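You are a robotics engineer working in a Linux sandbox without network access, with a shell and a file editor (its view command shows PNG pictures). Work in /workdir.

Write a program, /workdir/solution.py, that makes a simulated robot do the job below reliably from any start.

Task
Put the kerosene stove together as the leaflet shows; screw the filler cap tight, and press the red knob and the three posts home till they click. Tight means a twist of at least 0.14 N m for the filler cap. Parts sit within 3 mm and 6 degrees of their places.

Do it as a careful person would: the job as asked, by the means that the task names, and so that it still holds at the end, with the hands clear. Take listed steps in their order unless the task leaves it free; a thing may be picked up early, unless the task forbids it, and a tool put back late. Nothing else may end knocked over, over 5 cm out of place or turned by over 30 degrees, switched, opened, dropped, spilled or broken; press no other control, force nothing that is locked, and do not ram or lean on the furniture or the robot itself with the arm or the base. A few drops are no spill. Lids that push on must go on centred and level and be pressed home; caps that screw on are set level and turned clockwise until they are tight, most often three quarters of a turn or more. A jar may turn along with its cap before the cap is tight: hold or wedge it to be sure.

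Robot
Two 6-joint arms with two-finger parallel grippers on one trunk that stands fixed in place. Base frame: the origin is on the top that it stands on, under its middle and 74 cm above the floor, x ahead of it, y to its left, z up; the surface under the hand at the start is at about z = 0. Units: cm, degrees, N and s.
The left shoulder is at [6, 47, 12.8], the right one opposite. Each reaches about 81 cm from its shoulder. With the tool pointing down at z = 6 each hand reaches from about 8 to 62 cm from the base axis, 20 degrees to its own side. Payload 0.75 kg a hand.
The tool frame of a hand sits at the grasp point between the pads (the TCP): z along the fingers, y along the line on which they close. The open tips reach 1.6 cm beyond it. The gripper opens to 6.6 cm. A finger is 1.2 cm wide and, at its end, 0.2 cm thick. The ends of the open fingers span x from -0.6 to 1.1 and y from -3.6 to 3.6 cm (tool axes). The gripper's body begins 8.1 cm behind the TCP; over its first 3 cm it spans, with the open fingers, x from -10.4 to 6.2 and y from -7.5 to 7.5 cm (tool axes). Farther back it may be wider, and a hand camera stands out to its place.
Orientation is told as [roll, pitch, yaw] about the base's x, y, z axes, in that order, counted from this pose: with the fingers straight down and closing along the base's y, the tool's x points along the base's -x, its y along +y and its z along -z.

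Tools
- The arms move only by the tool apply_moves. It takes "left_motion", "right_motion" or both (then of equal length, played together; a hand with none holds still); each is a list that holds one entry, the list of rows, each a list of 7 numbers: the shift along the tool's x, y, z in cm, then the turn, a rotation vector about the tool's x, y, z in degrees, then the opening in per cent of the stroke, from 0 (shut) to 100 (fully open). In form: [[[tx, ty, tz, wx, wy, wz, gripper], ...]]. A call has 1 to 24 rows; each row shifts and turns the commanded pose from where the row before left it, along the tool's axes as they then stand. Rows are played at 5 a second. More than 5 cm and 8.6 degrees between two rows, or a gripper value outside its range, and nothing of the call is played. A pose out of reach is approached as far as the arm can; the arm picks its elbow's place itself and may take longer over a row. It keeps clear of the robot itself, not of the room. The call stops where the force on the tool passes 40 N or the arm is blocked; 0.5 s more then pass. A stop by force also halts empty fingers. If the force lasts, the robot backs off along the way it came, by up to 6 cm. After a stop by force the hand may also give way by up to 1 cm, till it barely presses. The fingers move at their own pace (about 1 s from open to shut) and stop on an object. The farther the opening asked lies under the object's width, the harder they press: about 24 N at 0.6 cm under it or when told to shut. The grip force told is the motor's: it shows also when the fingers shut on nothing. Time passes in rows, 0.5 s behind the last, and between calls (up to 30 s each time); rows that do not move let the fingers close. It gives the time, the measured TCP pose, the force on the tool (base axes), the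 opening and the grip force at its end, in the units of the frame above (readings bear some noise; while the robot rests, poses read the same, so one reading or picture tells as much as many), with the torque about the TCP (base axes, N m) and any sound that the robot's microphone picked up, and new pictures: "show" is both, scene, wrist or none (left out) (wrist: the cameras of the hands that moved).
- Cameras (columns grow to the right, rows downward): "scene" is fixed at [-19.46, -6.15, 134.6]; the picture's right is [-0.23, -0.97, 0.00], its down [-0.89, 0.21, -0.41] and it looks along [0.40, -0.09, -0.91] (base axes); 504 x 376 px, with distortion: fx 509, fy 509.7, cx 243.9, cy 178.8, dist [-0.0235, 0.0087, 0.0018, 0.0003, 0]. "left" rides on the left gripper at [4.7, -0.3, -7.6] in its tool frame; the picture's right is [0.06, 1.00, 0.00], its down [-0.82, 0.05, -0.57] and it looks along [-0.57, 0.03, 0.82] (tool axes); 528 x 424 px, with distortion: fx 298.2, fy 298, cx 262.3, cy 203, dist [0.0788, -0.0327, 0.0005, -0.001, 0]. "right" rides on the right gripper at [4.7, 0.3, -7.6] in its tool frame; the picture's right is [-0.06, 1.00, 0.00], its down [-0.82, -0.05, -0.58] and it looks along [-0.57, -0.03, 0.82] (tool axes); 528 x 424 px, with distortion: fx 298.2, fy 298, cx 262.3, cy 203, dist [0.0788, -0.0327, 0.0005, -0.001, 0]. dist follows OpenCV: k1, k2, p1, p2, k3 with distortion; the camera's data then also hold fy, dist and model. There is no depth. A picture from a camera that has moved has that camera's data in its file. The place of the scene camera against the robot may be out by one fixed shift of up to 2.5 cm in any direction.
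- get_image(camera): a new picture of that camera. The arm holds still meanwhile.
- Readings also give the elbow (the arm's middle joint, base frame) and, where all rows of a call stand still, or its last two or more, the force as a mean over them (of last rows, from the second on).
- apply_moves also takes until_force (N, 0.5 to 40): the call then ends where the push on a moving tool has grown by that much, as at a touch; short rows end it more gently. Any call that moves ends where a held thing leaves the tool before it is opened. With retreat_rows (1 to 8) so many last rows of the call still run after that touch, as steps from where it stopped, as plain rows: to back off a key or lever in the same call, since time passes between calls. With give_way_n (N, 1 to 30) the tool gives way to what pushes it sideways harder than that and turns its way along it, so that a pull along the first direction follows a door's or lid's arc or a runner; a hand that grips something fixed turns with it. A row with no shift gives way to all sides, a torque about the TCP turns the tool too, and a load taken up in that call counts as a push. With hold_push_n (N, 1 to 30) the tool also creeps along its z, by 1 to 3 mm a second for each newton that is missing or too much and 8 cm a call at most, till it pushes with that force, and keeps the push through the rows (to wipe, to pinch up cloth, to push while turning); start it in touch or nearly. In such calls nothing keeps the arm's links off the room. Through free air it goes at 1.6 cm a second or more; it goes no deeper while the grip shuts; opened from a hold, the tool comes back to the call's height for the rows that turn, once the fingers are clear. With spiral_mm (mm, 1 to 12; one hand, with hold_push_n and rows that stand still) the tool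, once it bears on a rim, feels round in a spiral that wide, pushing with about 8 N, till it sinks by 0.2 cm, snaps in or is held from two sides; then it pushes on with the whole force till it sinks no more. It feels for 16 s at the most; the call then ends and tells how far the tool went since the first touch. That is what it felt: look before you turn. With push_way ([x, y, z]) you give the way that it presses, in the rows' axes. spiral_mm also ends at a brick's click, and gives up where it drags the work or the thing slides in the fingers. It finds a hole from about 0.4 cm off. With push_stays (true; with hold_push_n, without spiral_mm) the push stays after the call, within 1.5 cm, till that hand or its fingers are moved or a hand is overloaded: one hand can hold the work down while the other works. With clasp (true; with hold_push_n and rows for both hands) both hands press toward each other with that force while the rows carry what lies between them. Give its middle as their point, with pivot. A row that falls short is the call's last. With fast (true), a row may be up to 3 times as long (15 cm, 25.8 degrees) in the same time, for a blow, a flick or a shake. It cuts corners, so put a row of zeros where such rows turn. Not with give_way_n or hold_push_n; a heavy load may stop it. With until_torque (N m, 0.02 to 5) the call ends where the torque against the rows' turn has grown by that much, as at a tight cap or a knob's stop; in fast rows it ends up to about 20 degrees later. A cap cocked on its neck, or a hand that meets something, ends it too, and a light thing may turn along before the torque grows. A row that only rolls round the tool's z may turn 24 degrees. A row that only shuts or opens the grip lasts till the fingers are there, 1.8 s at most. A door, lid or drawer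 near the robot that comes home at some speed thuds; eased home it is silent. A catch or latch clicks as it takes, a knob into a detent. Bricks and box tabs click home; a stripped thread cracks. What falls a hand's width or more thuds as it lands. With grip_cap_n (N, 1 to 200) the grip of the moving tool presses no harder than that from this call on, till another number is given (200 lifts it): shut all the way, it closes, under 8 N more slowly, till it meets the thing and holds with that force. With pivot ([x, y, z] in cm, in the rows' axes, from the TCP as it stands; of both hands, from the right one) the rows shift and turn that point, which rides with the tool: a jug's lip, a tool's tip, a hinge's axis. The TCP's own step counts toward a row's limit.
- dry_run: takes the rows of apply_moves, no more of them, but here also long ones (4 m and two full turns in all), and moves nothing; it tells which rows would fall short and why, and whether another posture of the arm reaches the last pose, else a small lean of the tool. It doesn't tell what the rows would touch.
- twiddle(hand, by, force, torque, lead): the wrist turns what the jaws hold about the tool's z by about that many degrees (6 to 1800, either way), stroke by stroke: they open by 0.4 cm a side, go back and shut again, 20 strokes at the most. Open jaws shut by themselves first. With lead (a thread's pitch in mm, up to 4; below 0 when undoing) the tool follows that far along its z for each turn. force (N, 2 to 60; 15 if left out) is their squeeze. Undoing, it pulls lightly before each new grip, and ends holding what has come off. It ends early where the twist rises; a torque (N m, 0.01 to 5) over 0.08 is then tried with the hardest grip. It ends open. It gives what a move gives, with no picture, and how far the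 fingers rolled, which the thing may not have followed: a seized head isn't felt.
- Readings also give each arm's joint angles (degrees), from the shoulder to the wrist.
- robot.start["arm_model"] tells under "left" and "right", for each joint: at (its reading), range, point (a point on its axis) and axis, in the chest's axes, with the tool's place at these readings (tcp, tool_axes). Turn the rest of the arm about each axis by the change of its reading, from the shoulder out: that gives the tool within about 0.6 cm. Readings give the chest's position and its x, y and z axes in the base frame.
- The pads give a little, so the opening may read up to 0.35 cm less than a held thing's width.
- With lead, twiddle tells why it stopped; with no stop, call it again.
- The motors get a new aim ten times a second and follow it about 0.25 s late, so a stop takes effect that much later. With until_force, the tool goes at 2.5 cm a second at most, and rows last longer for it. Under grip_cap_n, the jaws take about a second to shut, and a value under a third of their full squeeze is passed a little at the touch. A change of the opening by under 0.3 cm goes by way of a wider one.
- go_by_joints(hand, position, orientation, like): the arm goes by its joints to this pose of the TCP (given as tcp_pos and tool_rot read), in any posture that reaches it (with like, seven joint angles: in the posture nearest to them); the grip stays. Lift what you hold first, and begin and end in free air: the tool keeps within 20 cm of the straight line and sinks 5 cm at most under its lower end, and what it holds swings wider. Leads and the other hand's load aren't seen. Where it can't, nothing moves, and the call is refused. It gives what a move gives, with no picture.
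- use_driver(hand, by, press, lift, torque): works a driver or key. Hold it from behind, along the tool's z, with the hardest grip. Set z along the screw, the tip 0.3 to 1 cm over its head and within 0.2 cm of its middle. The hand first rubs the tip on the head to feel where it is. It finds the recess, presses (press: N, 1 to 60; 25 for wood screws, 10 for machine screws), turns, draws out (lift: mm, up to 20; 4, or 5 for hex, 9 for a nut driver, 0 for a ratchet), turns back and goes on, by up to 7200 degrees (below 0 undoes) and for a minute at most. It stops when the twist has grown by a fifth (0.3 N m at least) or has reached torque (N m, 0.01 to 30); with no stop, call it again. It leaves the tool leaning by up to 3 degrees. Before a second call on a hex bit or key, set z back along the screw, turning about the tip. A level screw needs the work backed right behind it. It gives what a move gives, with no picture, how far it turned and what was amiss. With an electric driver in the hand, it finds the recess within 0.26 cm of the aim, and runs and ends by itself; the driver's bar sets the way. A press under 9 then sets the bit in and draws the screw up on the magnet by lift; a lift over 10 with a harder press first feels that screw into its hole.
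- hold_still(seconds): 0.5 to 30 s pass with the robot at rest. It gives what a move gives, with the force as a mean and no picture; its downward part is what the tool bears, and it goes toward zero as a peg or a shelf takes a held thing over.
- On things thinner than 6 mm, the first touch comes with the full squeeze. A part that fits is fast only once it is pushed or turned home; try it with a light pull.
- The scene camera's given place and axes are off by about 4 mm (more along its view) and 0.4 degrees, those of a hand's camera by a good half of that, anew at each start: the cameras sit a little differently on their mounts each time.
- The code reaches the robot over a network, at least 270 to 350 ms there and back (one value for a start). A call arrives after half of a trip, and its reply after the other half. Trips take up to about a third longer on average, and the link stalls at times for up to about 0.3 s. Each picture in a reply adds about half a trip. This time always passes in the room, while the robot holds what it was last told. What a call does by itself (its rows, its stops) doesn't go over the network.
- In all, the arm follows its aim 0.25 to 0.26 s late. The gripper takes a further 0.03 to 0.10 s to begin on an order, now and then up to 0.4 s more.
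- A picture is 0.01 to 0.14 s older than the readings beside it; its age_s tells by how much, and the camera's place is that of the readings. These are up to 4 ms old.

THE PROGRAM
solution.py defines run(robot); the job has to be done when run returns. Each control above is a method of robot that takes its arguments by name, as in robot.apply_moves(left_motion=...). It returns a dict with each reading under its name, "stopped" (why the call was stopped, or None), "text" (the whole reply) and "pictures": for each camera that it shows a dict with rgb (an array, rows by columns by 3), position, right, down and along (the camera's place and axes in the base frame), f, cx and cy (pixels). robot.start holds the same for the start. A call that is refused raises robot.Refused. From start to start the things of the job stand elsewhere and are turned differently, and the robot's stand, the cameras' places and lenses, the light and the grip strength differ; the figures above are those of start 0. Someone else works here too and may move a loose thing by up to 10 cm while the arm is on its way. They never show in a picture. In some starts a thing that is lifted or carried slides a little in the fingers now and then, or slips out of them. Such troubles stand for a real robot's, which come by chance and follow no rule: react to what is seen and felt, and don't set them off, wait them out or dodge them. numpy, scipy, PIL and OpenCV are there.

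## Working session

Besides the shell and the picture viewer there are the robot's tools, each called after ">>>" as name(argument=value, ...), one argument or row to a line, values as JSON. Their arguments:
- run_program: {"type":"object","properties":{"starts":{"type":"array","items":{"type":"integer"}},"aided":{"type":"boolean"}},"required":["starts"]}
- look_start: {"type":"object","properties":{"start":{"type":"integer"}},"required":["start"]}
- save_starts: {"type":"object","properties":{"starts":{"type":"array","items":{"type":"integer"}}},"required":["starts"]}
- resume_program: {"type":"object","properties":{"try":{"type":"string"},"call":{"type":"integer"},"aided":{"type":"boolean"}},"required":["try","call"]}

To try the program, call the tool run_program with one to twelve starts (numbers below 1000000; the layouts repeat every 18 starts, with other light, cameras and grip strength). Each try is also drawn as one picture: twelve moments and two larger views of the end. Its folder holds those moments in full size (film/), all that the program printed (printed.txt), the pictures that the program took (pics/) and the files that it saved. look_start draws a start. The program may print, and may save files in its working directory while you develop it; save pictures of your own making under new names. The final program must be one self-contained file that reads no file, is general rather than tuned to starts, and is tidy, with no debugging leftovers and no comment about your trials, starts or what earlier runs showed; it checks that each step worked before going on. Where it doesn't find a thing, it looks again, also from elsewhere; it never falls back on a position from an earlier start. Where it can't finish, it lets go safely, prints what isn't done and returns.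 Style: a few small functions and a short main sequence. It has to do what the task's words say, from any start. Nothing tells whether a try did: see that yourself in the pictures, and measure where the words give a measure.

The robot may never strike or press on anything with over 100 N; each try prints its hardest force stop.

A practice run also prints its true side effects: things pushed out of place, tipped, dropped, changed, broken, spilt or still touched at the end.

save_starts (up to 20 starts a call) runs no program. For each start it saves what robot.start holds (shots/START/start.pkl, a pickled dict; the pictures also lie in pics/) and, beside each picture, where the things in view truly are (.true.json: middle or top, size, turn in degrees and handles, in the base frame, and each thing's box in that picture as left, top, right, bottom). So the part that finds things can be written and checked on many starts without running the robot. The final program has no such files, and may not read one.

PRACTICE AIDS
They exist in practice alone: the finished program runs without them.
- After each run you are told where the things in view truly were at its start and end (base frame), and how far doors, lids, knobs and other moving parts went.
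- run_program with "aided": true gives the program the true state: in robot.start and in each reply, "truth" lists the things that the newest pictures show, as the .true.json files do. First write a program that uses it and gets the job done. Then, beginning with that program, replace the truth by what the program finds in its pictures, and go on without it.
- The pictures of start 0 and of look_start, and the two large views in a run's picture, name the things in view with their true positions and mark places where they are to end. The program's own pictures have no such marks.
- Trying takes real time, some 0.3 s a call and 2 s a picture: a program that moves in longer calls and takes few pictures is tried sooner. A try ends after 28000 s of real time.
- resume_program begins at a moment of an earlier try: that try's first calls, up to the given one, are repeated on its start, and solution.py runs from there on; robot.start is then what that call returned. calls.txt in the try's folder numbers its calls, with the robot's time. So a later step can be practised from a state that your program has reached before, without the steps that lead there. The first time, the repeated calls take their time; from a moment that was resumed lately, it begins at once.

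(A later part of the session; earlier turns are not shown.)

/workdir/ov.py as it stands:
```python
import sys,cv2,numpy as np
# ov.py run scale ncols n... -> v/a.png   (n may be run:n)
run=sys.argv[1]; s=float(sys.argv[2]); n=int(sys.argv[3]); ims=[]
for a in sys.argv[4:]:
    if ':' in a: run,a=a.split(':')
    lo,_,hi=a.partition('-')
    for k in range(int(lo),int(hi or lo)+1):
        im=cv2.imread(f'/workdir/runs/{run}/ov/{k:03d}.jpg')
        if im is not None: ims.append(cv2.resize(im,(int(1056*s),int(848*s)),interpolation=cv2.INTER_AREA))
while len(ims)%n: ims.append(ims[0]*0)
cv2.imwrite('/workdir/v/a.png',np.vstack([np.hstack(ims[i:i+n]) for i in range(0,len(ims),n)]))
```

View /workdir/runs/010_start30/film.png

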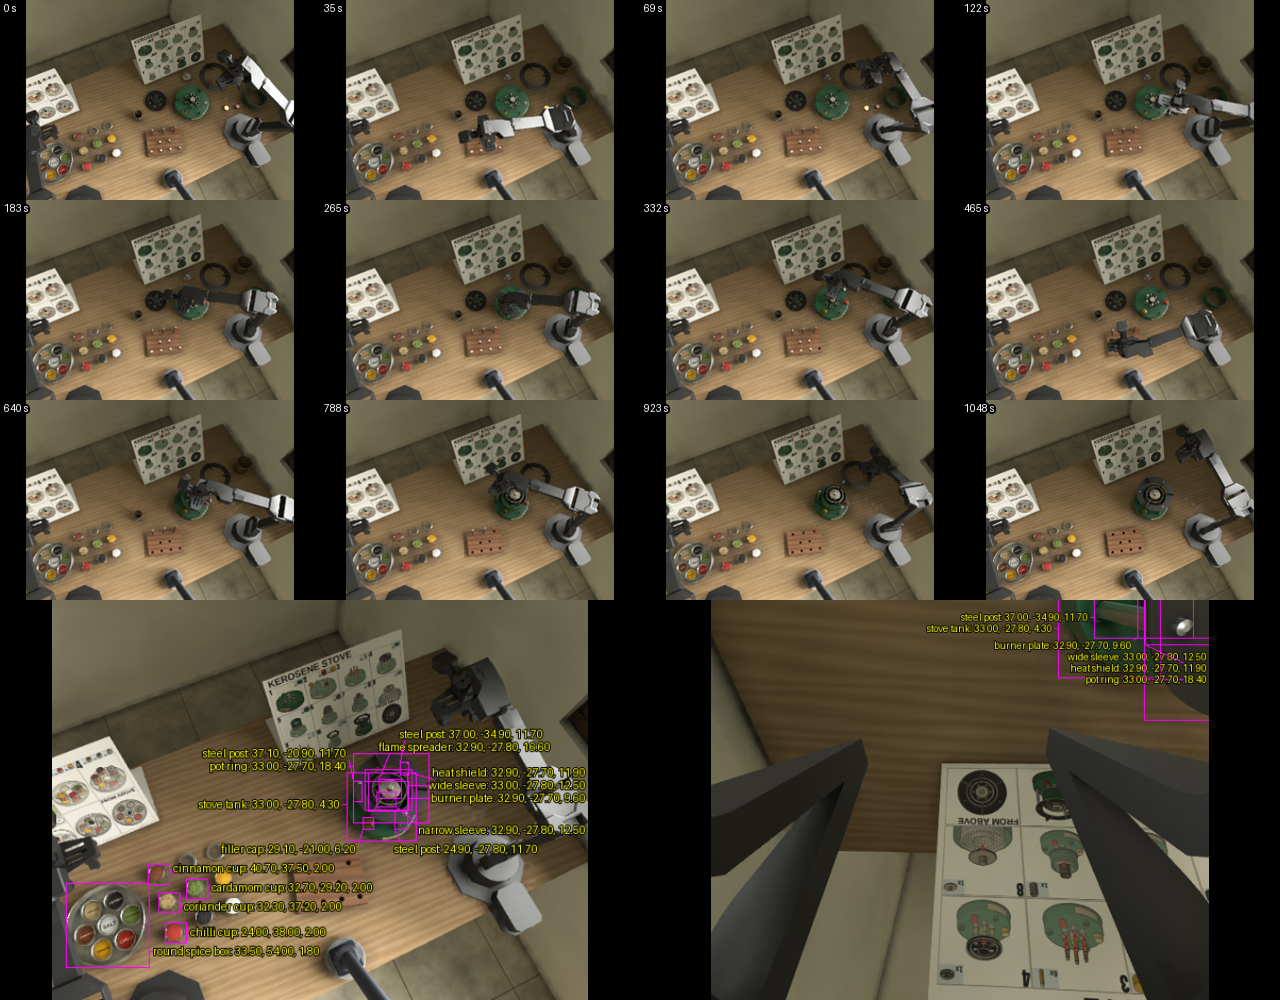

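```bash
cd /workdir; grep -v "   play\|view " runs/010_start30/log.txt | cut -c1-210 | sed -n 1,150p
```

```text
[3 4] CHECKPOINT 3 knob
[37 51]    fits [(0.66, 0.246, 33, -28)]
[40 58] adjust [ 0.07 -0.12 -0.12 -0.54 -0.05  0.05  0.    0.   -0.    0.71 -0.77  0.08] [ 32.79 -28.44] -3.27 rms 0.05
[43 63] adjust [-0.   -0.05 -0.01 -1.89  0.31 -0.78  0.01  0.12 -0.14 -0.34 -0.22 -1.42] [ 33.   -28.63] -1.35 rms 0.21
[46 70] adjust [ 0.02 -0.03 -0.06 -2.37 -0.42 -0.92 -0.05  0.05 -0.12 -0.4   0.47 -1.69] [ 33.43 -28.56] -1.0 rms 0.41
[49 76] adjust [ 0.    0.07 -0.26 -2.41 -0.33 -0.98 -0.04  0.05 -0.05 -0.3   0.41 -1.83] [ 33.49 -28.56] -0.81 rms 0.47
[52 81] adjust [ 0.01  0.16 -0.32 -2.42 -0.27 -0.89  0.01  0.06 -0.02 -0.35  0.23 -1.63] [ 33.5  -28.58] -1.13 rms 0.58
[55 86] adjust [-0.    0.14 -0.24 -2.41 -0.32 -0.96  0.03  0.04 -0.04 -0.3   0.2  -1.77] [ 33.48 -28.6 ] -0.92 rms 0.58
[59 97] adjust [-0.    0.12 -0.17 -2.4  -0.33 -1.    0.05  0.03 -0.07 -0.27  0.17 -1.87] [ 33.44 -28.62] -0.79 rms 0.56
[62 101] adjust [-0.    0.15 -0.17 -2.39 -0.32 -0.99  0.04  0.05 -0.07 -0.24  0.18 -1.84] [ 33.43 -28.61] -0.81 rms 0.55
[62 101]    fits [(0.65, 0.264, 33, -29)]
[62 101] survey tank (array([ 33.45, -28.63]), -1)
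[62 101]    fits [(0.62, 0.287, 43, -51), (0.2, 0.04, 18, -66), (0.28, 0.061, 44, -10)]
[62 101] survey ring (array([ 43.1 , -51.07]), 1)
[62 101]    fits [(0.52, 0.161, 20, -5), (0.3, 0.056, 15, -3), (0.23, 0.036, 21, 0), (0.3, 0.056, 15, -3)]
[62 101] survey rack (array([19.77, -4.62]), -18)
[62 101]    fits [(0.52, 0.278, 44, -11), (0.25, 0.065, 62, -46), (0.23, 0.056, 20, -64)]
[62 101] survey plate (array([ 44.06, -10.71]), -4)
[62 101]    fits [(0.56, 0.243, 20, -64), (0.22, 0.059, 61, -46), (0.25, 0.08, 22, -62), (0.24, 0.046, 20, -66), (0.21, 0.047, 20, -62)]
[62 101] survey shield (array([ 20.43, -63.62]), 0)
[62 101]    fits [(0.6, 0.231, 42, -69), (0.24, 0.046, 59, -47), (0.22, 0.038, 62, -47), (0.17, 0.028, 60, -55), (0.23, 0.031, 25, 31)]
[62 101] survey wide sleeve (array([ 41.63, -68.83]), 0)
[62 101]    fits [(0.65, 0.27, 50, -35), (0.18, 0.042, 22, -47), (0.24, 0.053, 35, 23), (0.32, 0.082, 42, 20), (0.28, 0.051, 26, 23)]
[62 101] survey spreader (array([ 50.38, -34.7 ]), 0)
[62 101]    fits [(0.41, 0.14, 39, 2), (0.33, 0.06, 25, 25), (0.21, 0.038, 59, 35), (0.24, 0.047, 24, 18), (0.3, 0.05, 25, 32)]
[62 101] survey narrow sleeve (array([38.8 ,  2.32]), 0)
[62 101]    fits [(0.68, 0.406, 22, -46), (0.29, 0.057, 33, 22)]
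[62 101] survey cap (array([ 22.3, -46. ]), 0)
[62 101]    fits [(0.59, 0.296, 20, -52)]
[62 101] survey knob (array([ 20.47, -52.36]), 0)
[62 101] grasp knob cost 6.74 lean 24.0 heading -135.0 [ 20.47 -52.36   0.  ]
[63 101]   >> dry_run right hand would fall short: row 18 (row 18: the arm would meet the robot's body; short by 2.1 cm and 0.0 degrees; no clear posture reaches the last pose from here; it does with the tool t
[64 101]   >> dry_run right hand would fall short: row 19 (row 19: the arm would meet the robot's body; short by 2.1 cm and 0.0 degrees; no clear posture reaches the last pose from here; it does with the tool t
[65 101]   >> dry_run right hand would fall short: row 22 (row 22: the arm would meet the robot's body; short by 1.9 cm and 0.0 degrees; no clear posture reaches the last pose from here; it does with the tool t
[65 101] grasp knob cost 7.38 lean 32.0 heading -135.0 [ 20.47 -52.36   0.  ]
[68 128] found 0.41 64 [ 0.1  -0.02 -0.   -0.    0.    0.  ]
[70 132] at grip [ 0.03  0.16 -0.04 -0.2   0.31  0.17]
[71 134] closed 2.49 28.4 moved [-0.02 -0.01  0.02  0.1  -0.09 -0.17]
[76 148] load 0.51 34 [-0.02  0.    0.    0.03  0.55 -0.04] first 0.51
[76 148] stove 0.46 356 [-0.03  0.04  0.01  0.01  0.03 -0.16]
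[78 151] load 0.54 34 [-0.02  0.    0.05  0.    0.3  -0.  ] first 0.54
[78 151] stove 0.44 344 [ 0.    0.03  0.01  0.01  0.03 -0.1 ]
[80 154] load 0.58 34 [-0.02  0.    0.04 -0.02  0.26  0.02] first 0.58
[80 154] stove 0.39 323 [-0.    0.01  0.01  0.02  0.02 -0.06]
[80 154] trim [-0.04  0.04  0.02] tilt [-0.04  0.43] z 1.42
[81 156] lower 0.5 0.0 rel [ 0.06 -0.    0.59 -0.11  0.2  -0.28] F [1.9, 0.2, 1.6] w 2.49
[82 157]   >> apply_moves heard: snap
[82 157] lower 0 4 rel [ 0.1  -0.01  0.    0.14  0.05 -0.36] F [2.9, 3.0, 0.5] w 2.49
[86 163] stove 0.54 768 [ 0.01 -0.01  0.02  0.01  0.02 -0.06]
[86 163] check 0.69 65 [ 0.02  0.01  0.    0.14 -0.28 -0.  ]
[86 163] truth [('stove tank', 33.0, -28.0, 0.0, 0, -90.0)]
[86 163] CHECKPOINT 86 cap
[86 163] grasp cap cost 4.51 lean 8.0 heading 0.0 [ 22.3 -46.    0. ]
[89 170] found 0.63 63 [-0.01  0.01 -0.   -0.   -0.    0.  ]
[91 174] at grip [-0.07  0.04 -0.07 -0.13 -0.05 -0.02]
[92 176] closed 2.68 28.0 moved [ 0.02  0.    0.02 -0.02 -0.11  0.19]
[96 184] load 0.66 33 [-0.15 -0.01  0.38  0.09  5.93  0.01] first 0.5
[96 184] stove 0.63 355 [ 0.02  0.01 -0.01 -0.01  0.01  0.15]
[98 187] load 0.63 33 [-0.01 -0.    0.01  0.13 -0.16  0.01] first 0.63
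[98 187] stove 0.61 318 [-0.   -0.01 -0.01 -0.01  0.   -0.02]
[100 190] load 0.66 33 [-0.01  0.01  0.02  0.06 -0.01 -0.  ] first 0.66
[100 190] stove 0.62 255 [ 0.02 -0.   -0.01 -0.01  0.   -0.09]
[100 190] trim [ 0.02 -0.14  0.01] tilt [ 0.06 -0.2 ] z 0.83
[101 192] trim [ 0.04 -0.09  0.  ] tilt [-0.03 -0.09] z 0.81
[102 193] trim [ 0.05 -0.1   0.  ] tilt [-0.03 -0.09] z 0.81
[103 194] trim [ 0.05 -0.1   0.  ] tilt [-0.03 -0.09] z 0.81
[105 197] lower -0.1 1 rel [-0.02  0.03 -0.12  0.1  -0.18  0.13] F [0.0, 0.5, 1.2] w 2.68
[109 203] stove 0.64 467 [-0.03  0.02 -0.02 -0.02  0.01  0.18]
[109 203] check 0.7 65 [ 0.   -0.01  0.03 -0.09  0.15  0.  ]
[109 203] truth [('stove tank', 33.0, -28.0, 0.0, 0, -90.0), ('filler cap', 29.0, -21.2, 5.9, 0, 139.0)]
[112 210] miss [ 0.   -0.08 -0.05  0.13  0.13 -0.03]
[115 218] twist 0 129.37 [-0.01  0.03  0.17] [0.0, -1.0, 3.1] [-0.01, -0.11, 0.06] 2.67
[118 225] truth [('stove tank', 33.0, -28.0, 0.0, 0, -90.0), ('filler cap', 29.0, -21.1, 5.8, 0, -122.0)]
[119 226] miss [-0.06 -0.07  0.14 -0.05 -0.28 -0.04]
[122 234] twist 1 128.95 [-0.03  0.04  0.34] [-0.3, -1.2, 3.7] [0.05, -0.16, 0.02] 2.7
[125 240] truth [('stove tank', 33.0, -28.0, 0.0, 0, -90.0), ('filler cap', 29.1, -21.1, 5.6, 0, -21.0)]
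[126 242] miss [ 0.06 -0.05  0.18  0.14  0.13  0.05]
[129 249] twist 2 129.1 [-0.02 -0.04  0.38] [-1.1, -1.3, 4.9] [0.06, -0.11, 0.01] 2.68
[132 256] truth [('stove tank', 33.0, -28.0, 0.0, 0, -90.0), ('filler cap', 29.1, -21.1, 5.5, 0, 80.0)]
[133 257] miss [-0.03 -0.05  0.38  0.05  0.12  0.04]
[136 265] twist 3 129.05 [-0.    0.04  0.59] [0.4, -1.0, 4.8] [0.0, -0.08, 0.05] 2.67
[139 271] truth [('stove tank', 33.0, -28.0, 0.0, 0, -90.0), ('filler cap', 29.1, -21.1, 5.3, 0, 180.0)]
[140 273] miss [-0.1  -0.02  0.61  0.05 -0.3  -0.47]
[143 278]   >> apply_moves stopped in row 6 (right hand): the torque grew by the amount asked; the commanded pose is now the measured one
[143 278] twist 4 -69.8 [ 0.02 -0.01  0.74] [0.1, 1.2, 1.0] [-0.03, 0.01, -0.17] 2.62
[146 282] truth [('stove tank', 33.0, -28.0, 0.0, 0, -90.0), ('filler cap', 29.1, -21.1, 5.3, 0, 139.0)]
[147 284] miss [ 0.12 -0.34 -0.15  0.8   0.25 -0.62]
[150 288]   >> apply_moves stopped in row 2 (right hand): the torque grew by the amount asked; the commanded pose is now the measured one
[150 288] twist 5 -128.16 [ 0.46 -0.11 -0.23] [2.7, 2.3, 0.1] [-0.06, 0.0, -0.13] 2.61
[153 293] stove 0.6 280 [-0.04  0.16  0.    0.01 -0.01 -0.41]
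[153 293] check 0.57 66 [ 0.02 -0.   -0.11  0.06  0.17 -0.  ]
[153 293] truth [('stove tank', 33.0, -27.8, 0.0, 0, -91.0), ('filler cap', 29.1, -21.0, 5.3, 0, 140.0)]
[153 293] CHECKPOINT 153 tube
[153 293] grasp tube cost 1.18 lean 8.0 heading 87.46 [ 13.22 -10.41   0.5 ]
[157 303] rack 0.55 494 [-0.05 -0.02 -0.05 -0.02 -0.02  0.03]
[157 303] found 0.54 57 [-0.01  0.04 -0.05 -0.06 -0.11  0.  ]
[159 306] at grip [ 0.01  0.09 -0.01 -0.04  0.03 -0.02]
[160 308] closed 1.07 28.2 moved [ 0.1   0.02 -0.   -0.01  0.3   0.01]
[164 316] load 0.49 32 [-0.   -0.    0.02 -0.1  -0.95  0.02] first 0.49
[164 316] stove 0.62 327 [ 0.05  0.03 -0.01 -0.02  0.01 -0.14]
[166 319] load 0.45 31 [-0.03 -0.    0.    0.11 -0.87 -0.02] first 0.45
[166 319] stove 0.61 321 [ 0.01 -0.02 -0.   -0.03  0.01 -0.04]
[168 322] load 0.52 33 [ 0.02 -0.    0.01  0.02  0.24 -0.  ] first 0.52
[168 322] stove 0.62 323 [-0.01  0.01  0.   -0.02  0.01  0.02]
[168 322] trim [ 0.02 -0.   -0.  ] tilt [-0.04  0.1 ] z 2.22
[169 324] lower 1.25 0.0 rel [0.04 0.06 1.26 0.09 0.2  0.1 ] F [-0.1, 0.5, 2.0] w 1.07
[170 326] lower 0.3 0.0 rel [0.04 0.03 0.3  0.12 0.2  0.27] F [-0.2, -0.3, 1.3] w 1.07
[170 326] trim [-0.01 -0.05 -0.01] tilt [0.12 0.2 ] z 0.3
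[171 327] lower -0.1 1 rel [ 0.03  0.04 -0.01  0.13  0.1   0.3 ] F [-0.6, -0.2, 6.0] w 1.07
[175 333] stove 0.64 388 [ 0.02 -0.   -0.01 -0.04 -0.    0.06]
[175 333] check 0.57 57 [-0.    0.01 -0.01 -0.32 -0.18  0.  ]
[175 333] truth [('stove tank', 33.0, -27.8, 0.0, 0, -91.0), ('wick tube', 35.9, -26.1, 5.0, 0, 30.0)]
[175 333] CHECKPOINT 175 tube
[175 333] grasp tube cost 2.59 lean 8.0 heading 72.49 [14.68 -5.65  0.5 ]
[178 340] rack 0.55 475 [-0.01 -0.02 -0.06 -0.03 -0.03  0.12]
[178 340] found 0.49 57 [-0.03  0.   -0.06 -0.17 -0.41  0.  ]
[180 344] at grip [ 0.06  0.04  0.05 -0.18  0.19  0.05]
[181 346] closed 1.06 27.6 moved [ 0.03  0.02  0.02 -0.08  0.19  0.21]
[185 355] load 0.54 31 [ 0.04  0.01  0.04 -0.03 -1.21  0.  ] first 0.54
[185 355] stove 0.59 505 [ 0.01 -0.05  0.    0.01 -0.01  0.01]
[187 358] load 0.57 31 [-0.01  0.    0.02 -0.21 -0.26  0.04] first 0.57
[187 358] stove 0.58 409 [-0.02 -0.01 -0.01 -0.   -0.03 -0.14]
[189 360] load 0.55 31 [-0.01 -0.    0.    0.37  0.11 -0.07] first 0.55
[189 360] stove 0.55 392 [-0.02 -0.   -0.02 -0.01 -0.02  0.07]
[189 360] trim [ 0.02 -0.07 -0.  ] tilt [-0.36  0.3 ] z 2.19
[190 362] trim [0.07 0.01 0.  ] tilt [-0.56  0.31] z 2.2
[191 364] trim [0.07 0.01 0.  ] tilt [-0.56  0.31] z 2.21
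[192 365] trim [0.06 0.01 0.  ] tilt [-0.56  0.31] z 2.21
[194 368] lower 1.25 0.0 rel [ 0.03  0.01  1.24 -0.27  0.22 -0.06] F [-0.2, 1.7, 1.1] w 1.06
[195 370] lower 0.3 0.0 rel [-0.01  0.04  0.31 -0.37  0.26 -0.21] F [-0.9, -0.6, 1.5] w 1.06
[195 370] trim [-0.03 -0.03  0.01] tilt [-0.37  0.26] z 0.31
[196 371] lower -0.1 1 rel [ 0.01  0.02  0.   -0.18  0.26 -0.16] F [0.5, 0.1, 7.2] w 1.06
[200 377] stove 0.6 722 [-0.    0.01 -0.02  0.   -0.02 -0.06]
[200 377] check 0.53 57 [-0.03  0.    0.   -0.23 -0.38 -0.  ]
[200 377] truth [('stove tank', 33.0, -27.8, 0.0, 0, -91.0), ('wick tube', 33.0, -24.4, 5.0, 0, -61.0), ('wick tube', 35.9, -26.1, 5.0, 0, 30.0)]
[200 377] CHECKPOINT 200 tube
[200 377] grasp tube cost 3.8 lean 24.0 heading -17.39 [18.96 -7.02  0.5 ]
[203 384] rack 0.57 476 [ 0.02 -0.07 -0.03  0.01 -0.   -0.01]
[203 384] found 0.55 57 [ 0.   -0.07 -0.04  0.   -1.03 -0.  ]
[205 388] at grip [ 0.04 -0.02  0.06 -0.08  0.23 -0.15]
[206 390] closed 1.06 28.1 moved [-0.07 -0.05  0.03  0.23 -0.19  0.27]
[210 398] load 0.51 43 [ 0.01 -0.01  0.02 -0.16 -0.51  0.12] first 0.51
[210 398] stove 0.58 617 [ 0.02  0.05  0.   -0.01  0.    0.09]
[212 401] load 0.56 43 [ 0.    0.    0.    0.26 -0.09 -0.2 ] first 0.56
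[212 401] stove 0.59 524 [ 0.   -0.05  0.   -0.    0.   -0.02]
[214 404] load 0.52 42 [ 0.   -0.01  0.   -0.11 -0.16  0.09] first 0.52
[214 404] stove 0.58 441 [-0.02  0.03  0.01 -0.    0.01  0.02]
[214 404] trim [-0.05  0.06  0.  ] tilt [ 0.05 -0.26] z 2.29
[215 406] trim [0.01 0.01 0.  ] tilt [0.34 0.02] z 2.23
[216 408] lower 1.25 0.0 rel [ 0.01 -0.01  1.38  0.53  0.06  0.36] F [1.2, 0.4, 1.3] w 1.06
```

```bash
cd /workdir && grep -v "   play\|view \|trim\|] load\|] stove" runs/010_start30/log.txt | cut -c1-180 | awk '/CHECKPOINT.*plate/{p=1} p' | sed 's/(.stove tank.[^)]*)//' 
```

```text
[295 555] CHECKPOINT 295 plate
[295 555] grasp plate cost 3.99 lean 8.0 heading 56.43 [ 44.06 -10.71   0.  ]
[298 562] found 0.53 491 [-0.01  0.09  0.03 -0.    0.   -0.77]
[300 565] at grip [ 0.1  -0.01  0.11 -0.1   0.04  0.45]
[301 567] closed 4.09 27.7 moved [-0.01  0.1   0.1  -0.25 -0.   -0.3 ]
[311 586] lower 0.95 0.0 rel [-0.02  0.02  0.98 -0.07 -0.09 -0.05] F [-0.4, 0.7, -0.9] w 4.09
[312 587] lower 0.3 0.0 rel [-0.05  0.02  0.3  -0.06 -0.08  0.  ] F [0.2, 1.6, -0.7] w 4.09
[313 588] lower -0.1 1 rel [-0.06  0.09  0.07 -0.01  0.06  0.13] F [-2.2, -0.1, 7.0] w 4.09
[317 594] check 0.59 471 [-0.06  0.12  0.1  -0.66 -0.27 -0.  ]
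[317 594] truth [, ('burner plate', 32.9, -27.7, 8.6, 0, -151.0)]
[317 594] CHECKPOINT 317 shield
[317 594] grasp shield cost 3.15 lean 8.0 heading -45.0 [ 20.43 -63.62   0.  ]
[320 604] found 0.62 131 [-0.14 -0.05 -0.03  0.02 -0.    0.  ]
[322 607] at grip [-0.12 -0.04 -0.05 -0.17  0.18  0.15]
[323 609] closed 0.19 28.3 moved [ 0.06 -0.07 -0.03  0.03  0.19  0.31]
[336 630] lower -0.1 1 rel [ 0.17  0.09  0.18  0.34 -1.01  0.07] F [-0.5, 1.9, 6.2] w 0.2
[340 636] check 0.62 100 [ 0.01  0.05 -0.1   0.26  0.41  0.  ]
[340 636] truth [, ('heat shield', 32.9, -27.7, 8.9, 0, 172.0)]
[340 636] CHECKPOINT 340 wide sleeve
[340 636] grasp wide sleeve cost 5.51 lean 8.0 heading -15.0 [ 41.63 -68.83   0.  ]
[343 645] found 0.66 250 [-0.04  0.01 -0.06  0.04  0.    0.  ]
[345 649] at grip [ 0.02 -0.02  0.06  0.01 -0.09  0.02]
[346 651] closed 0.17 27.7 moved [ 0.03  0.03  0.02 -0.13  0.1  -0.19]
[359 673] lower -0.1 1 rel [-0.05 -0.01 -0.09 -0.04  0.53 -0.15] F [0.1, 0.5, 1.7] w 0.17
[363 678] check 0.75 263 [ 0.06 -0.04  0.07 -0.07 -0.21  0.  ]
[363 678] truth [, ('wide sleeve', 33.0, -27.8, 8.9, 0, 120.0)]
[363 678] CHECKPOINT 363 narrow sleeve
[363 678] grasp narrow sleeve cost 2.92 lean 16.0 heading 75.0 [38.8   2.32  0.  ]
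[366 686] found 0.62 195 [ 0.08  0.09 -0.    0.01 -0.01  0.  ]
[368 690] at grip [ 0.13  0.01  0.05 -0.02  0.25 -0.24]
[369 692] closed 4.69 27.6 moved [ 0.02  0.01  0.02 -0.1  -0.   -0.  ]
[382 713] lower 1.2 0.0 rel [ 0.02  0.08  1.25  0.07 -0.21  0.02] F [-0.8, 0.5, 1.2] w 4.69
[383 715] lower 0.3 0.0 rel [-0.01  0.06  0.37  0.18 -0.2  -0.09] F [0.8, 0.7, 1.6] w 4.69
[388 721] lower -0.1 1 rel [-0.07  0.11  0.06  0.3   0.09 -0.25] F [-1.4, 0.6, 6.3] w 4.69
[392 727] check 0.75 179 [-0.07  0.1   0.09 -0.02 -0.08 -0.  ]
[392 727] truth [, ('narrow sleeve', 32.9, -27.8, 8.9, 0, 49.0)]
[392 727] CHECKPOINT 392 spreader
[392 727] grasp spreader cost 2.46 lean 16.0 heading 60.0 [ 50.38 -34.7    0.  ]
[395 736] found 0.56 145 [ 0.03  0.06 -0.02  0.    0.    0.  ]
[397 739] at grip [ 0.03 -0.02  0.05 -0.05 -0.19  0.04]
[398 741] closed 1.47 28.2 moved [-0.02  0.01  0.01 -0.03  0.   -0.1 ]
[408 759] lower -0.1 1 rel [-0.01 -0.04 -0.01 -0.09 -0.87 -0.03] F [-1.0, -0.8, 5.9] w 1.47
[412 765] check 0.64 146 [ 0.01  0.08 -0.   -0.08  0.38  0.  ]
[412 765] truth [, ('flame spreader', 32.9, -27.8, 15.4, 0, 62.0)]
[412 765] CHECKPOINT 412 post
[412 765] grasp post cost 0.79 lean 8.0 heading 58.1 [ 22.74 -12.09   0.5 ]
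[415 772] rack 0.52 475 [-0.02 -0.08 -0.03  0.01 -0.06  0.04]
[415 772] found 0.55 112 [-0.08 -0.01 -0.02 -0.11 -0.1   0.  ]
[417 775] at grip [-0.   -0.13  0.05  0.35 -0.04 -0.06]
[418 777] closed 1.08 28.2 moved [ 0.02  0.    0.03 -0.01  0.1   0.  ]
[429 796] lower 0.65 0.0 rel [ 0.5   0.05  1.19  0.34 -0.73  0.1 ] F [2.6, 0.7, 10.0] w 1.08
[429 796] TROUBLE the post has caught on a rim
[445 821] lower 0.65 0.0 rel [ 0.01  0.03  0.68  0.22 -0.74  0.05] F [1.0, 0.8, 1.6] w 1.08
[446 823]   >> apply_moves heard: snap
[446 823] lower 0 4 rel [-0.21  0.06  0.    0.25 -0.34 -0.02] F [-1.2, 0.0, 10.4] w 1.08
[450 829] check 0.55 117 [-0.02 -0.04  0.02 -0.15 -0.28 -0.  ]
[450 829] truth [, ('steel post', 37.1, -20.9, 5.0, 0, 28.0)]
[450 829] CHECKPOINT 450 post
[450 829] grasp post cost 0.39 lean 8.0 heading 73.14 [24.44 -6.42  0.5 ]
[453 835] rack 0.56 349 [-0.04 -0.04 -0.01  0.01 -0.04  0.12]
[453 835] found 0.63 112 [-0.03  0.03 -0.01 -0.14 -0.13  0.  ]
[455 839] at grip [-0.01 -0.09 -0.02  0.22 -0.14  0.11]
[456 841] closed 1.07 28.2 moved [ 0.04  0.02  0.   -0.    0.1   0.  ]
[465 857] lower 0.65 0.0 rel [ 0.03  0.02  0.67  0.23  0.08 -0.16] F [-0.3, 1.0, 1.0] w 1.07
[466 858]   >> apply_moves heard: snap
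[466 858] lower 0 4 rel [-0.06  0.04  0.09  0.25  0.19 -0.12] F [-0.3, 0.5, 9.5] w 1.07
[470 864] check 0.71 117 [ 0.01  0.05  0.01 -0.11 -0.15 -0.  ]
[470 864] truth [, ('steel post', 24.9, -27.8, 5.0, 0, 0.0)]
[470 864] CHECKPOINT 470 post
[470 864] grasp post cost 0.63 lean 8.0 heading 73.26 [26.12 -0.69  0.5 ]
[473 872] rack 0.61 199 [-0.03  0.08 -0.    0.01 -0.04 -0.11]
[473 872] found 0.62 112 [ 0.07  0.01  0.   -0.11 -0.29  0.  ]
[475 876] at grip [ 0.09 -0.01  0.32 -0.1   0.18  0.15]
[476 878] closed 1.07 27.4 moved [-0.02 -0.01  0.06  0.   -0.1  -0.01]
[489 901] lower 0.65 0.0 rel [-0.01  0.01  0.66 -0.06  0.02 -0.12] F [0.8, 0.2, 1.5] w 1.07
[490 902]   >> apply_moves heard: snap
[490 902] lower 0 4 rel [-0.06 -0.04  0.05 -0.16  0.11 -0.18] F [0.9, 0.2, 9.1] w 1.07
[494 908] check 0.69 117 [-0.01 -0.    0.06  0.13 -0.02 -0.  ]
[494 908] truth [, ('steel post', 37.0, -34.9, 5.0, 0, 119.0)]
[494 908] CHECKPOINT 494 ring
[494 908] grasp ring cost 0.56 lean 8.0 heading -118.64 [ 43.1  -51.07   0.  ]
[497 916] found 0.55 173 [-0.05  0.07  0.01  0.    0.   -0.47]
[499 920] at grip [ 0.   -0.03 -0.01  0.11 -0.19 -0.17]
[500 922] closed 5.27 27.9 moved [ 0.06 -0.04 -0.01  0.1   0.2   0.11]
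[507 935] TROUBLE the stove is not where it was
[543 986]    fits [(0.38, 0.127, 20, -5)]
[543 986]    fits [(0.38, 0.114, 33, -28)]
[543 986] survey tank (array([ 33.44, -28.44]), -1)
[543 986] survey rack (array([19.74, -5.02]), -17)
[556 1026] lower 0.6 0.0 rel [ 0.01 -0.12  0.55  0.77 -0.44 -0.12] F [2.3, -0.6, -1.7] w 5.27
[557 1027] lower 0.3 0.0 rel [ 0.02 -0.11  0.22  0.67 -0.44 -0.29] F [4.3, -0.7, 1.9] w 5.27
[562 1033] lower -0.1 1 rel [ 0.01 -0.09  0.09  0.87 -0.45 -0.38] F [2.3, -1.6, 1.4] w 5.26
[566 1039] check 0.63 185 [-0.02  0.08  0.23  0.09  0.07  0.14]
[566 1039] truth [, ('pot ring', 33.0, -27.7, 17.2, 0, 30.0)]
[569 1048] real 837.67 cpu 108.37
```

```bash
cd /workdir && grep -v "   play\|trim" runs/010_start33/log.txt | cut -c1-180 | awk '/CHECKPOINT.*narrow/{p=1} p' | grep -v "view [0-9]* survey" | sed 's/(.stove tank.[^)]*)//' | head -120; grep twist runs/010_start33/log.txt; tail -1 runs/010_start3*/log.txt
```

```text
[369 675] CHECKPOINT 369 narrow sleeve
[374 687] view 88 cal 0.69
[374 687] adjust [-0.12  0.26  0.03 -0.27 -0.24  0.06 -0.    0.01  0.02 -0.53  0.09 -0.11] [41.06 12.34] 0.21 rms 0.04
[377 692] view 89 cal 0.66
[377 692] adjust [ 0.04  0.26  0.02 -0.27 -0.66  0.    0.14  0.24  0.1  -0.59  0.24  0.  ] [41.4 12.3] 0.17 rms 0.24
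[380 698] view 90 cal 0.58
[380 698] adjust [ 0.05  0.02 -0.1  -0.78 -0.15 -0.13  0.07  0.36  0.25 -0.31  0.16  0.24] [41.41 12.6 ] 0.22 rms 0.28
[383 703] view 91 cal 0.52
[383 703] adjust [-0.    0.12 -0.53 -0.58 -0.06  0.    0.07  0.31  0.44 -0.3   0.   -0.  ] [41.46 12.44] 0.92 rms 0.63
[386 708] view 92 cal 0.57
[386 708] adjust [ 0.01  0.06 -0.26 -0.71 -0.17 -0.05  0.04  0.35  0.35 -0.35  0.08  0.1 ] [41.5  12.54] 0.3 rms 0.66
[389 713] view 93 cal 0.54
[389 713] adjust [ 0.02  0.09 -0.24 -0.8  -0.11 -0.05  0.09  0.34  0.26 -0.35  0.03  0.1 ] [41.48 12.6 ] 1.1 rms 0.76
[393 722] view 94 cal 0.68
[393 722] adjust [ 0.01  0.08 -0.1  -0.88 -0.08  0.06  0.1   0.32  0.17 -0.21  0.09 -0.1 ] [41.45 12.7 ] 0.92 rms 0.76
[396 726] view 95 cal 0.73
[396 726] adjust [ 0.01  0.08 -0.09 -0.88 -0.07  0.01  0.1   0.34  0.16 -0.19  0.15 -0.02] [41.43 12.71] 1.37 rms 0.73
[396 726] spot [ 16. -12.] [np.float64(1.3218179141253614)]
[396 726] grasp narrow sleeve cost 1.32 lean 24.0 heading -103.63 [41.43 12.71  0.  ]
[399 733] found 0.73 164 [-0.07  0.04  0.02  0.   -0.02 -0.  ]
[399 733] view 96 pre narrow sleeve 0.73
[401 736] at grip [ 0.15 -0.02 -0.15 -0.07 -0.15 -0.08]
[402 738] closed 4.68 33.1 moved [ 0.01 -0.1   0.07  0.18  0.2   0.18]
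[406 747] load 0.78 141 [ 0.03 -0.01 -0.03 -0.09 -0.56  0.08] first 0.78
[408 750] set down 0.3 0.08 [-0.1, -0.5, 1.3]
[409 751] set down 0.0 0.04 [-0.9, 7.0, 1.2]
[410 752] set down -0.3 0.01 [0.2, 0.5, 7.2]
[415 763] grasp narrow sleeve cost 2.04 lean 8.0 heading 75.0 [ 16.03 -12.19   0.  ]
[418 772] found 0.62 215 [-0.12 -0.32  0.01 -0.01  0.   -0.  ]
[418 772] view 97 pre narrow sleeve 0.62
[420 776] at grip [-0.01  0.02  0.    0.12 -0.18  0.02]
[421 777] closed 4.64 32.2 moved [ 0.    0.05  0.01  0.09 -0.01 -0.  ]
[425 786] load 0.67 167 [-0.01 -0.01 -0.02  0.2  -0.12 -0.05] first 0.67
[425 786] stove 0.43 162 [-0.03 -0.05 -0.    0.01 -0.   -0.11]
[425 786] view 98 narrow sleeve 0.43 162
[427 789] load 0.67 167 [-0.    0.   -0.01 -0.02  0.04  0.01] first 0.67
[427 789] stove 0.43 179 [ 0.03 -0.01 -0.   -0.    0.    0.11]
[427 789] view 99 narrow sleeve 0.43 179
[429 792] load 0.68 166 [-0.    0.    0.    0.01  0.01 -0.  ] first 0.68
[429 792] stove 0.4 192 [ 0.03 -0.03 -0.01  0.    0.   -0.1 ]
[429 792] view 100 narrow sleeve 0.40 192
[430 794] lower 1.2 0.0 rel [-0.01 -0.04  1.21 -0.07  0.01  0.1 ] F [0.2, -0.4, 1.2] w 4.64
[431 795] lower 0.3 0.0 rel [-0.03 -0.02  0.37 -0.06  0.02  0.12] F [0.8, -0.1, 0.6] w 4.64
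[432 797] lower -0.1 1 rel [ 0.03  0.01  0.07  0.05 -0.17  0.23] F [-0.3, 0.1, 8.6] w 4.64
[436 803] stove 0.43 166 [ 0.02  0.    0.   -0.    0.    0.01]
[436 803] view 101 narrow sleeve 0.43 166
[436 803] check 0.78 201 [ 0.02 -0.01  0.07 -0.08 -0.12 -0.  ]
[436 803] view 102 check 0.78
[436 803] truth [, ('narrow sleeve', 33.0, -18.0, 8.9, 0, 32.0)]
[436 803] CHECKPOINT 436 spreader
[436 803] grasp spreader cost 1.08 lean 8.0 heading 0.0 [ 51.03 -20.95   0.  ]
[439 810] found 0.65 145 [ 0.03  0.01 -0.01 -0.   -0.    0.  ]
[439 810] view 103 pre spreader 0.65
[441 813] at grip [ 0.05  0.15  0.06  0.15 -0.05 -0.15]
[442 815] closed 1.48 33.1 moved [-0.03 -0.08 -0.01 -0.16  0.02  0.3 ]
[446 822] load 0.51 89 [-0.   -0.01 -0.04  0.11 -0.7  -0.02] first 0.51
[446 822] stove 0.76 119 [ 0.06 -0.02  0.01 -0.01  0.01 -0.  ]
[446 822] view 104 spreader 0.76 119
[448 826] load 0.56 89 [ 0.   -0.    0.   -0.07 -0.29  0.02] first 0.56
[448 826] stove 0.43 91 [ 0.29 -0.04  0.   -0.01  0.   -0.  ]
[448 826] view 105 spreader 0.43 91
[450 828] load 0.61 89 [-0.02 -0.   -0.01 -0.08  0.92  0.02] first 0.61
[450 828] stove 0.49 75 [ 0.23 -0.05 -0.   -0.   -0.01 -0.  ]
[450 828] view 106 spreader 0.49 75
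[452 832] lower -0.1 1 rel [ 0.01  0.04 -0.03  0.29  0.84  0.11] F [0.3, -0.6, 6.0] w 1.48
[456 838] stove 0.43 84 [0.47 1.17 0.   0.   0.01 0.  ]
[456 838] view 107 spreader 0.43 84
[456 838] check 0.22 145 [ 0.01  0.09  0.1  -0.09 -0.19 -0.  ]
[456 838] view 108 check 0.22
[456 838] truth [, ('flame spreader', 33.0, -18.0, 15.4, 0, 135.0)]
[456 838] TROUBLE the spreader does not sit in its place
[493 890]    fits [(0.56, 0.244, 33, -18)]
[493 890]    fits [(0.57, 0.158, 26, 5)]
[493 890]    fits [(0.58, 0.25, 38, -40)]
[493 890] survey tank (array([ 33.5 , -18.09]), 0)
[493 890] survey ring (array([ 38.23, -39.65]), 0)
[493 890] survey rack (array([25.62,  4.6 ]), -16)
[493 890]    fits [(0.41, 0.112, 41, 31), (0.27, 0.046, 58, 1), (0.43, 0.067, 24, 31)]
[493 890] survey spreader (array([40.97, 31.24]), 0)
[496 903] spot [ 16. -12.] [np.float64(0.9030800017461469)]
[496 903] grasp spreader cost 0.9 lean 16.0 heading -30.0 [40.97 31.24  0.  ]
[499 911] found 0.26 140 [ 0.    0.04 -0.    0.   -0.    0.  ]
[499 911] view 120 pre spreader 0.26
[499 911] TROUBLE the spreader is not where it was
[537 969]    fits [(0.56, 0.243, 34, -18)]
[537 969]    fits [(0.57, 0.159, 26, 5)]
[537 969]    fits [(0.59, 0.261, 38, -40)]
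[537 969] survey tank (array([ 33.51, -18.07]), 0)
[537 969] survey ring (array([ 38.22, -39.63]), 0)
[537 969] survey rack (array([25.63,  4.62]), -16)
[537 969]    fits [(0.41, 0.111, 42, 31), (0.29, 0.049, 58, 1), (0.35, 0.052, 33, 31)]
[537 969] survey spreader (array([41.54, 30.95]), 0)
[539 979] spot [ 16. -12.] [np.float64(0.9592438645006179)]
[539 979] grasp spreader cost 0.96 lean 16.0 heading -30.0 [41.54 30.95  0.  ]
[542 986] found 0.21 92 [-1.61  0.79  0.   -0.   -0.   -0.  ]
[542 986] view 132 pre spreader 0.21
[542 986] TROUBLE the spreader is not where it was
[580 1045]    fits [(0.57, 0.248, 34, -18)]
[580 1045]    fits [(0.57, 0.159, 26, 5)]
[580 1045]    fits [(0.6, 0.268, 38, -40)]
[580 1045] survey tank (array([ 33.51, -18.08]), 0)
[580 1045] survey ring (array([ 38.22, -39.63]), 0)
[580 1045] survey rack (array([25.63,  4.61]), -16)
[580 1045]    fits [(0.4, 0.115, 41, 31), (0.29, 0.052, 58, 1), (0.44, 0.069, 24, 31), (0.36, 0.048, 33, 31)]
[580 1045] survey spreader (array([41.  , 31.28]), 0)
[582 1056] spot [ 16. -12.] [np.float64(0.9127845369067958)]
[582 1056] grasp spreader cost 0.91 lean 16.0 heading -30.0 [41.   31.28  0.  ]
[585 1063] found 0.26 134 [-0.11  0.21 -0.    0.   -0.    0.  ]
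[585 1063] view 144 pre spreader 0.26
[585 1063] TROUBLE the spreader is not where it was
[587 1065] real 794.99 cpu 105.48
[110 204] twist 0 129.44 [-0.04 -0.25  0.23] [0.9, 0.8, 1.4] [0.03, 0.23, 0.04] 2.66
[117 219] twist 1 129.45 [ 0.02 -0.01  0.64] [-0.4, -1.4, 5.4] [-0.03, 0.1, 0.04] 2.66
[124 235] twist 2 129.23 [0.05 0.2  0.81] [-1.7, -3.3, 4.5] [0.11, -0.09, 0.03] 2.63
[131 250] twist 3 129.08 [0.02 0.05 0.95] [-2.9, -4.5, 6.9] [0.08, -0.03, 0.07] 2.66
[138 263] twist 4 -70.79 [-0.02 -0.05  0.95] [-0.6, 0.4, 0.8] [-0.08, -0.05, -0.3] 2.59
[145 273] twist 5 -123.15 [ 0.45  0.05 -0.13] [0.9, 1.5, 0.1] [-0.11, -0.05, -0.3] 2.63tail: option used in invalid context -- 1
```

```bash
cd /workdir && grep -n "view.*ring\|view.*post " runs/010_start30/log.txt | cut -c1-80 | head -30; python3 ov.py 010_start33 0.6 2 104-107
```

```text
678:[415 772] view 100 pre post 0.55
688:[422 784] view 101 post 0.42 57
692:[424 788] view 102 post 0.38 107
696:[426 791] view 103 post 0.37 102
711:[436 806] view 104 post 0.59 74
715:[438 810] view 105 post 0.50 92
719:[440 814] view 106 post 0.33 100
737:[450 829] view 107 post 0.44 86
746:[453 835] view 109 pre post 0.63
756:[460 848] view 110 post 0.56 330
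760:[462 852] view 111 post 0.54 315
764:[464 854] view 112 post 0.50 320
775:[470 864] view 113 post 0.52 396
784:[473 872] view 115 pre post 0.62
794:[480 887] view 116 post 0.58 263
798:[482 890] view 117 post 0.51 243
802:[484 893] view 118 post 0.50 243
820:[494 908] view 119 post 0.54 396
828:[497 916] view 121 pre ring 0.55
838:[505 932] view 122 ring 0.34 134
842:[507 935] view 123 ring 0.22 136
875:[547 1012] view 135 ring 0.37 144
879:[549 1015] view 136 ring 0.33 134
883:[551 1018] view 137 ring 0.32 104
910:[566 1039] view 138 ring 0.52 138
```

View /workdir/v/a.png

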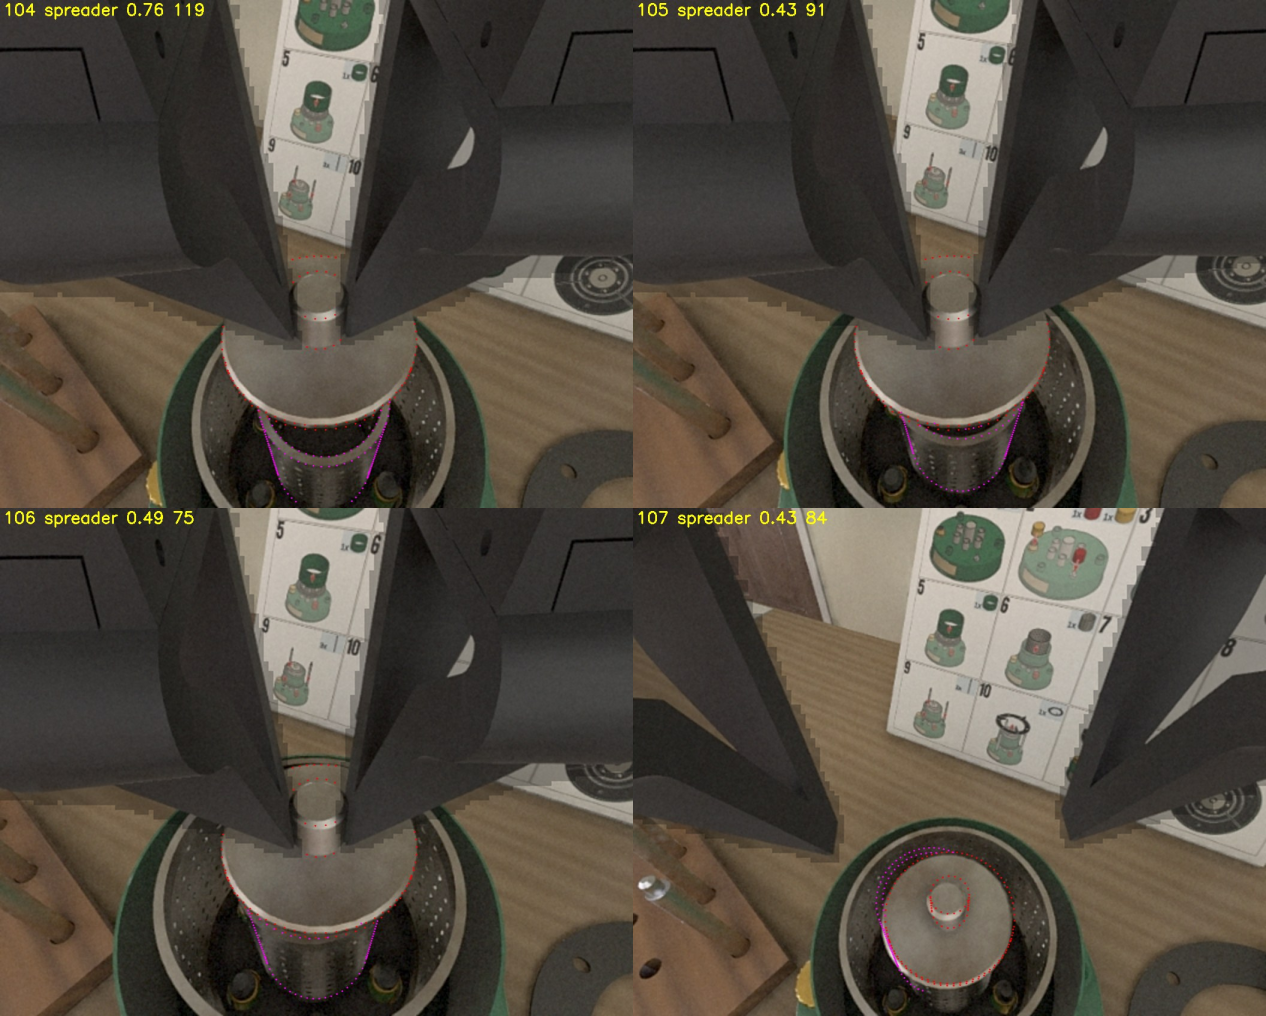

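```bash
cd /workdir && python3 ov.py 010_start30 0.5 3 101-106 122 123 137; sed -n 684,722p runs/010_start30/log.txt | grep "load\|stove\|trim" | cut -c1-150;  sed -n 836,885p runs/010_start30/log.txt | grep "] load\|] stove\|trim" | cut -c1-150
```

```text
[422 784] load 0.48 100 [-0.    0.01  0.02  0.25 -0.98 -0.06] first 0.48
[422 784] stove 0.42 57 [-0.01  0.52  0.   -0.   -0.    0.09]
[424 788] load 0.45 100 [ 0.01  0.   -0.    0.06 -0.12 -0.01] first 0.45
[424 788] stove 0.38 107 [-0.05  0.27 -0.   -0.   -0.    0.05]
[426 791] load 0.52 100 [ 0.   -0.    0.01 -0.06 -0.04  0.01] first 0.52
[426 791] stove 0.37 102 [-0.27  0.31 -0.   -0.01  0.   -0.01]
[426 791] trim [-0.12  0.01 -0.02] tilt [0.08 0.09] z 1.43
[427 794] trim [ 0.2  0.1 -0. ] tilt [0.11 0.68] z 1.4
[428 795] trim [ 0.    0.06 -0.01] tilt [0.09 0.28] z 1.42
[436 806] load 0.54 100 [-0.01  0.   -0.01  0.21  1.79 -0.05] first 0.54
[436 806] stove 0.59 74 [ 0.05  0.1   0.   -0.01 -0.    0.1 ]
[438 810] load 0.47 99 [-0.    0.   -0.01  0.08  0.1  -0.02] first 0.47
[438 810] stove 0.5 92 [-0.03 -0.01 -0.01 -0.01 -0.    0.01]
[440 814] load 0.49 99 [ 0.    0.   -0.   -0.05 -0.09  0.01] first 0.49
[440 814] stove 0.33 100 [ 0.29  0.01  0.    0.01 -0.01 -0.08]
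[440 814] trim [ 0.31 -0.06 -0.01] tilt [ 0.14 -0.04] z 1.62
[441 816] trim [ 0.22 -0.05 -0.  ] tilt [ 0.04 -0.24] z 1.62
[505 932] load 0.61 140 [ 0.02  0.02  0.02 -0.5  -0.66  0.04] first 0.61
[505 932] stove 0.34 134 [ 0.03  0.02 -0.   -0.    0.01  0.04]
[507 935] load 0.6 140 [ 0.   -0.   -0.   -0.08  0.01 -0.01] first 0.6
[507 935] stove 0.22 136 [-1.1   1.04 -0.01 -0.    0.01 -0.17]
[547 1012] load 0.62 140 [ 0.01 -0.    0.   -0.01 -0.08  0.07] first 0.62
[547 1012] stove 0.37 144 [ 0.01 -0.    0.   -0.    0.01 -0.06]
[549 1015] load 0.59 140 [-0.    0.   -0.    0.03  0.   -0.03] first 0.59
[549 1015] stove 0.33 134 [ 0.02 -0.01  0.   -0.    0.02 -0.15]
[551 1018] load 0.61 141 [ 0.   -0.   -0.   -0.04  0.01 -0.01] first 0.61
[551 1018] stove 0.32 104 [ 0.04  0.32 -0.    0.    0.    0.09]
[551 1018] trim [0.04 0.32 0.02] tilt [0.19 0.08] z 1.69
```

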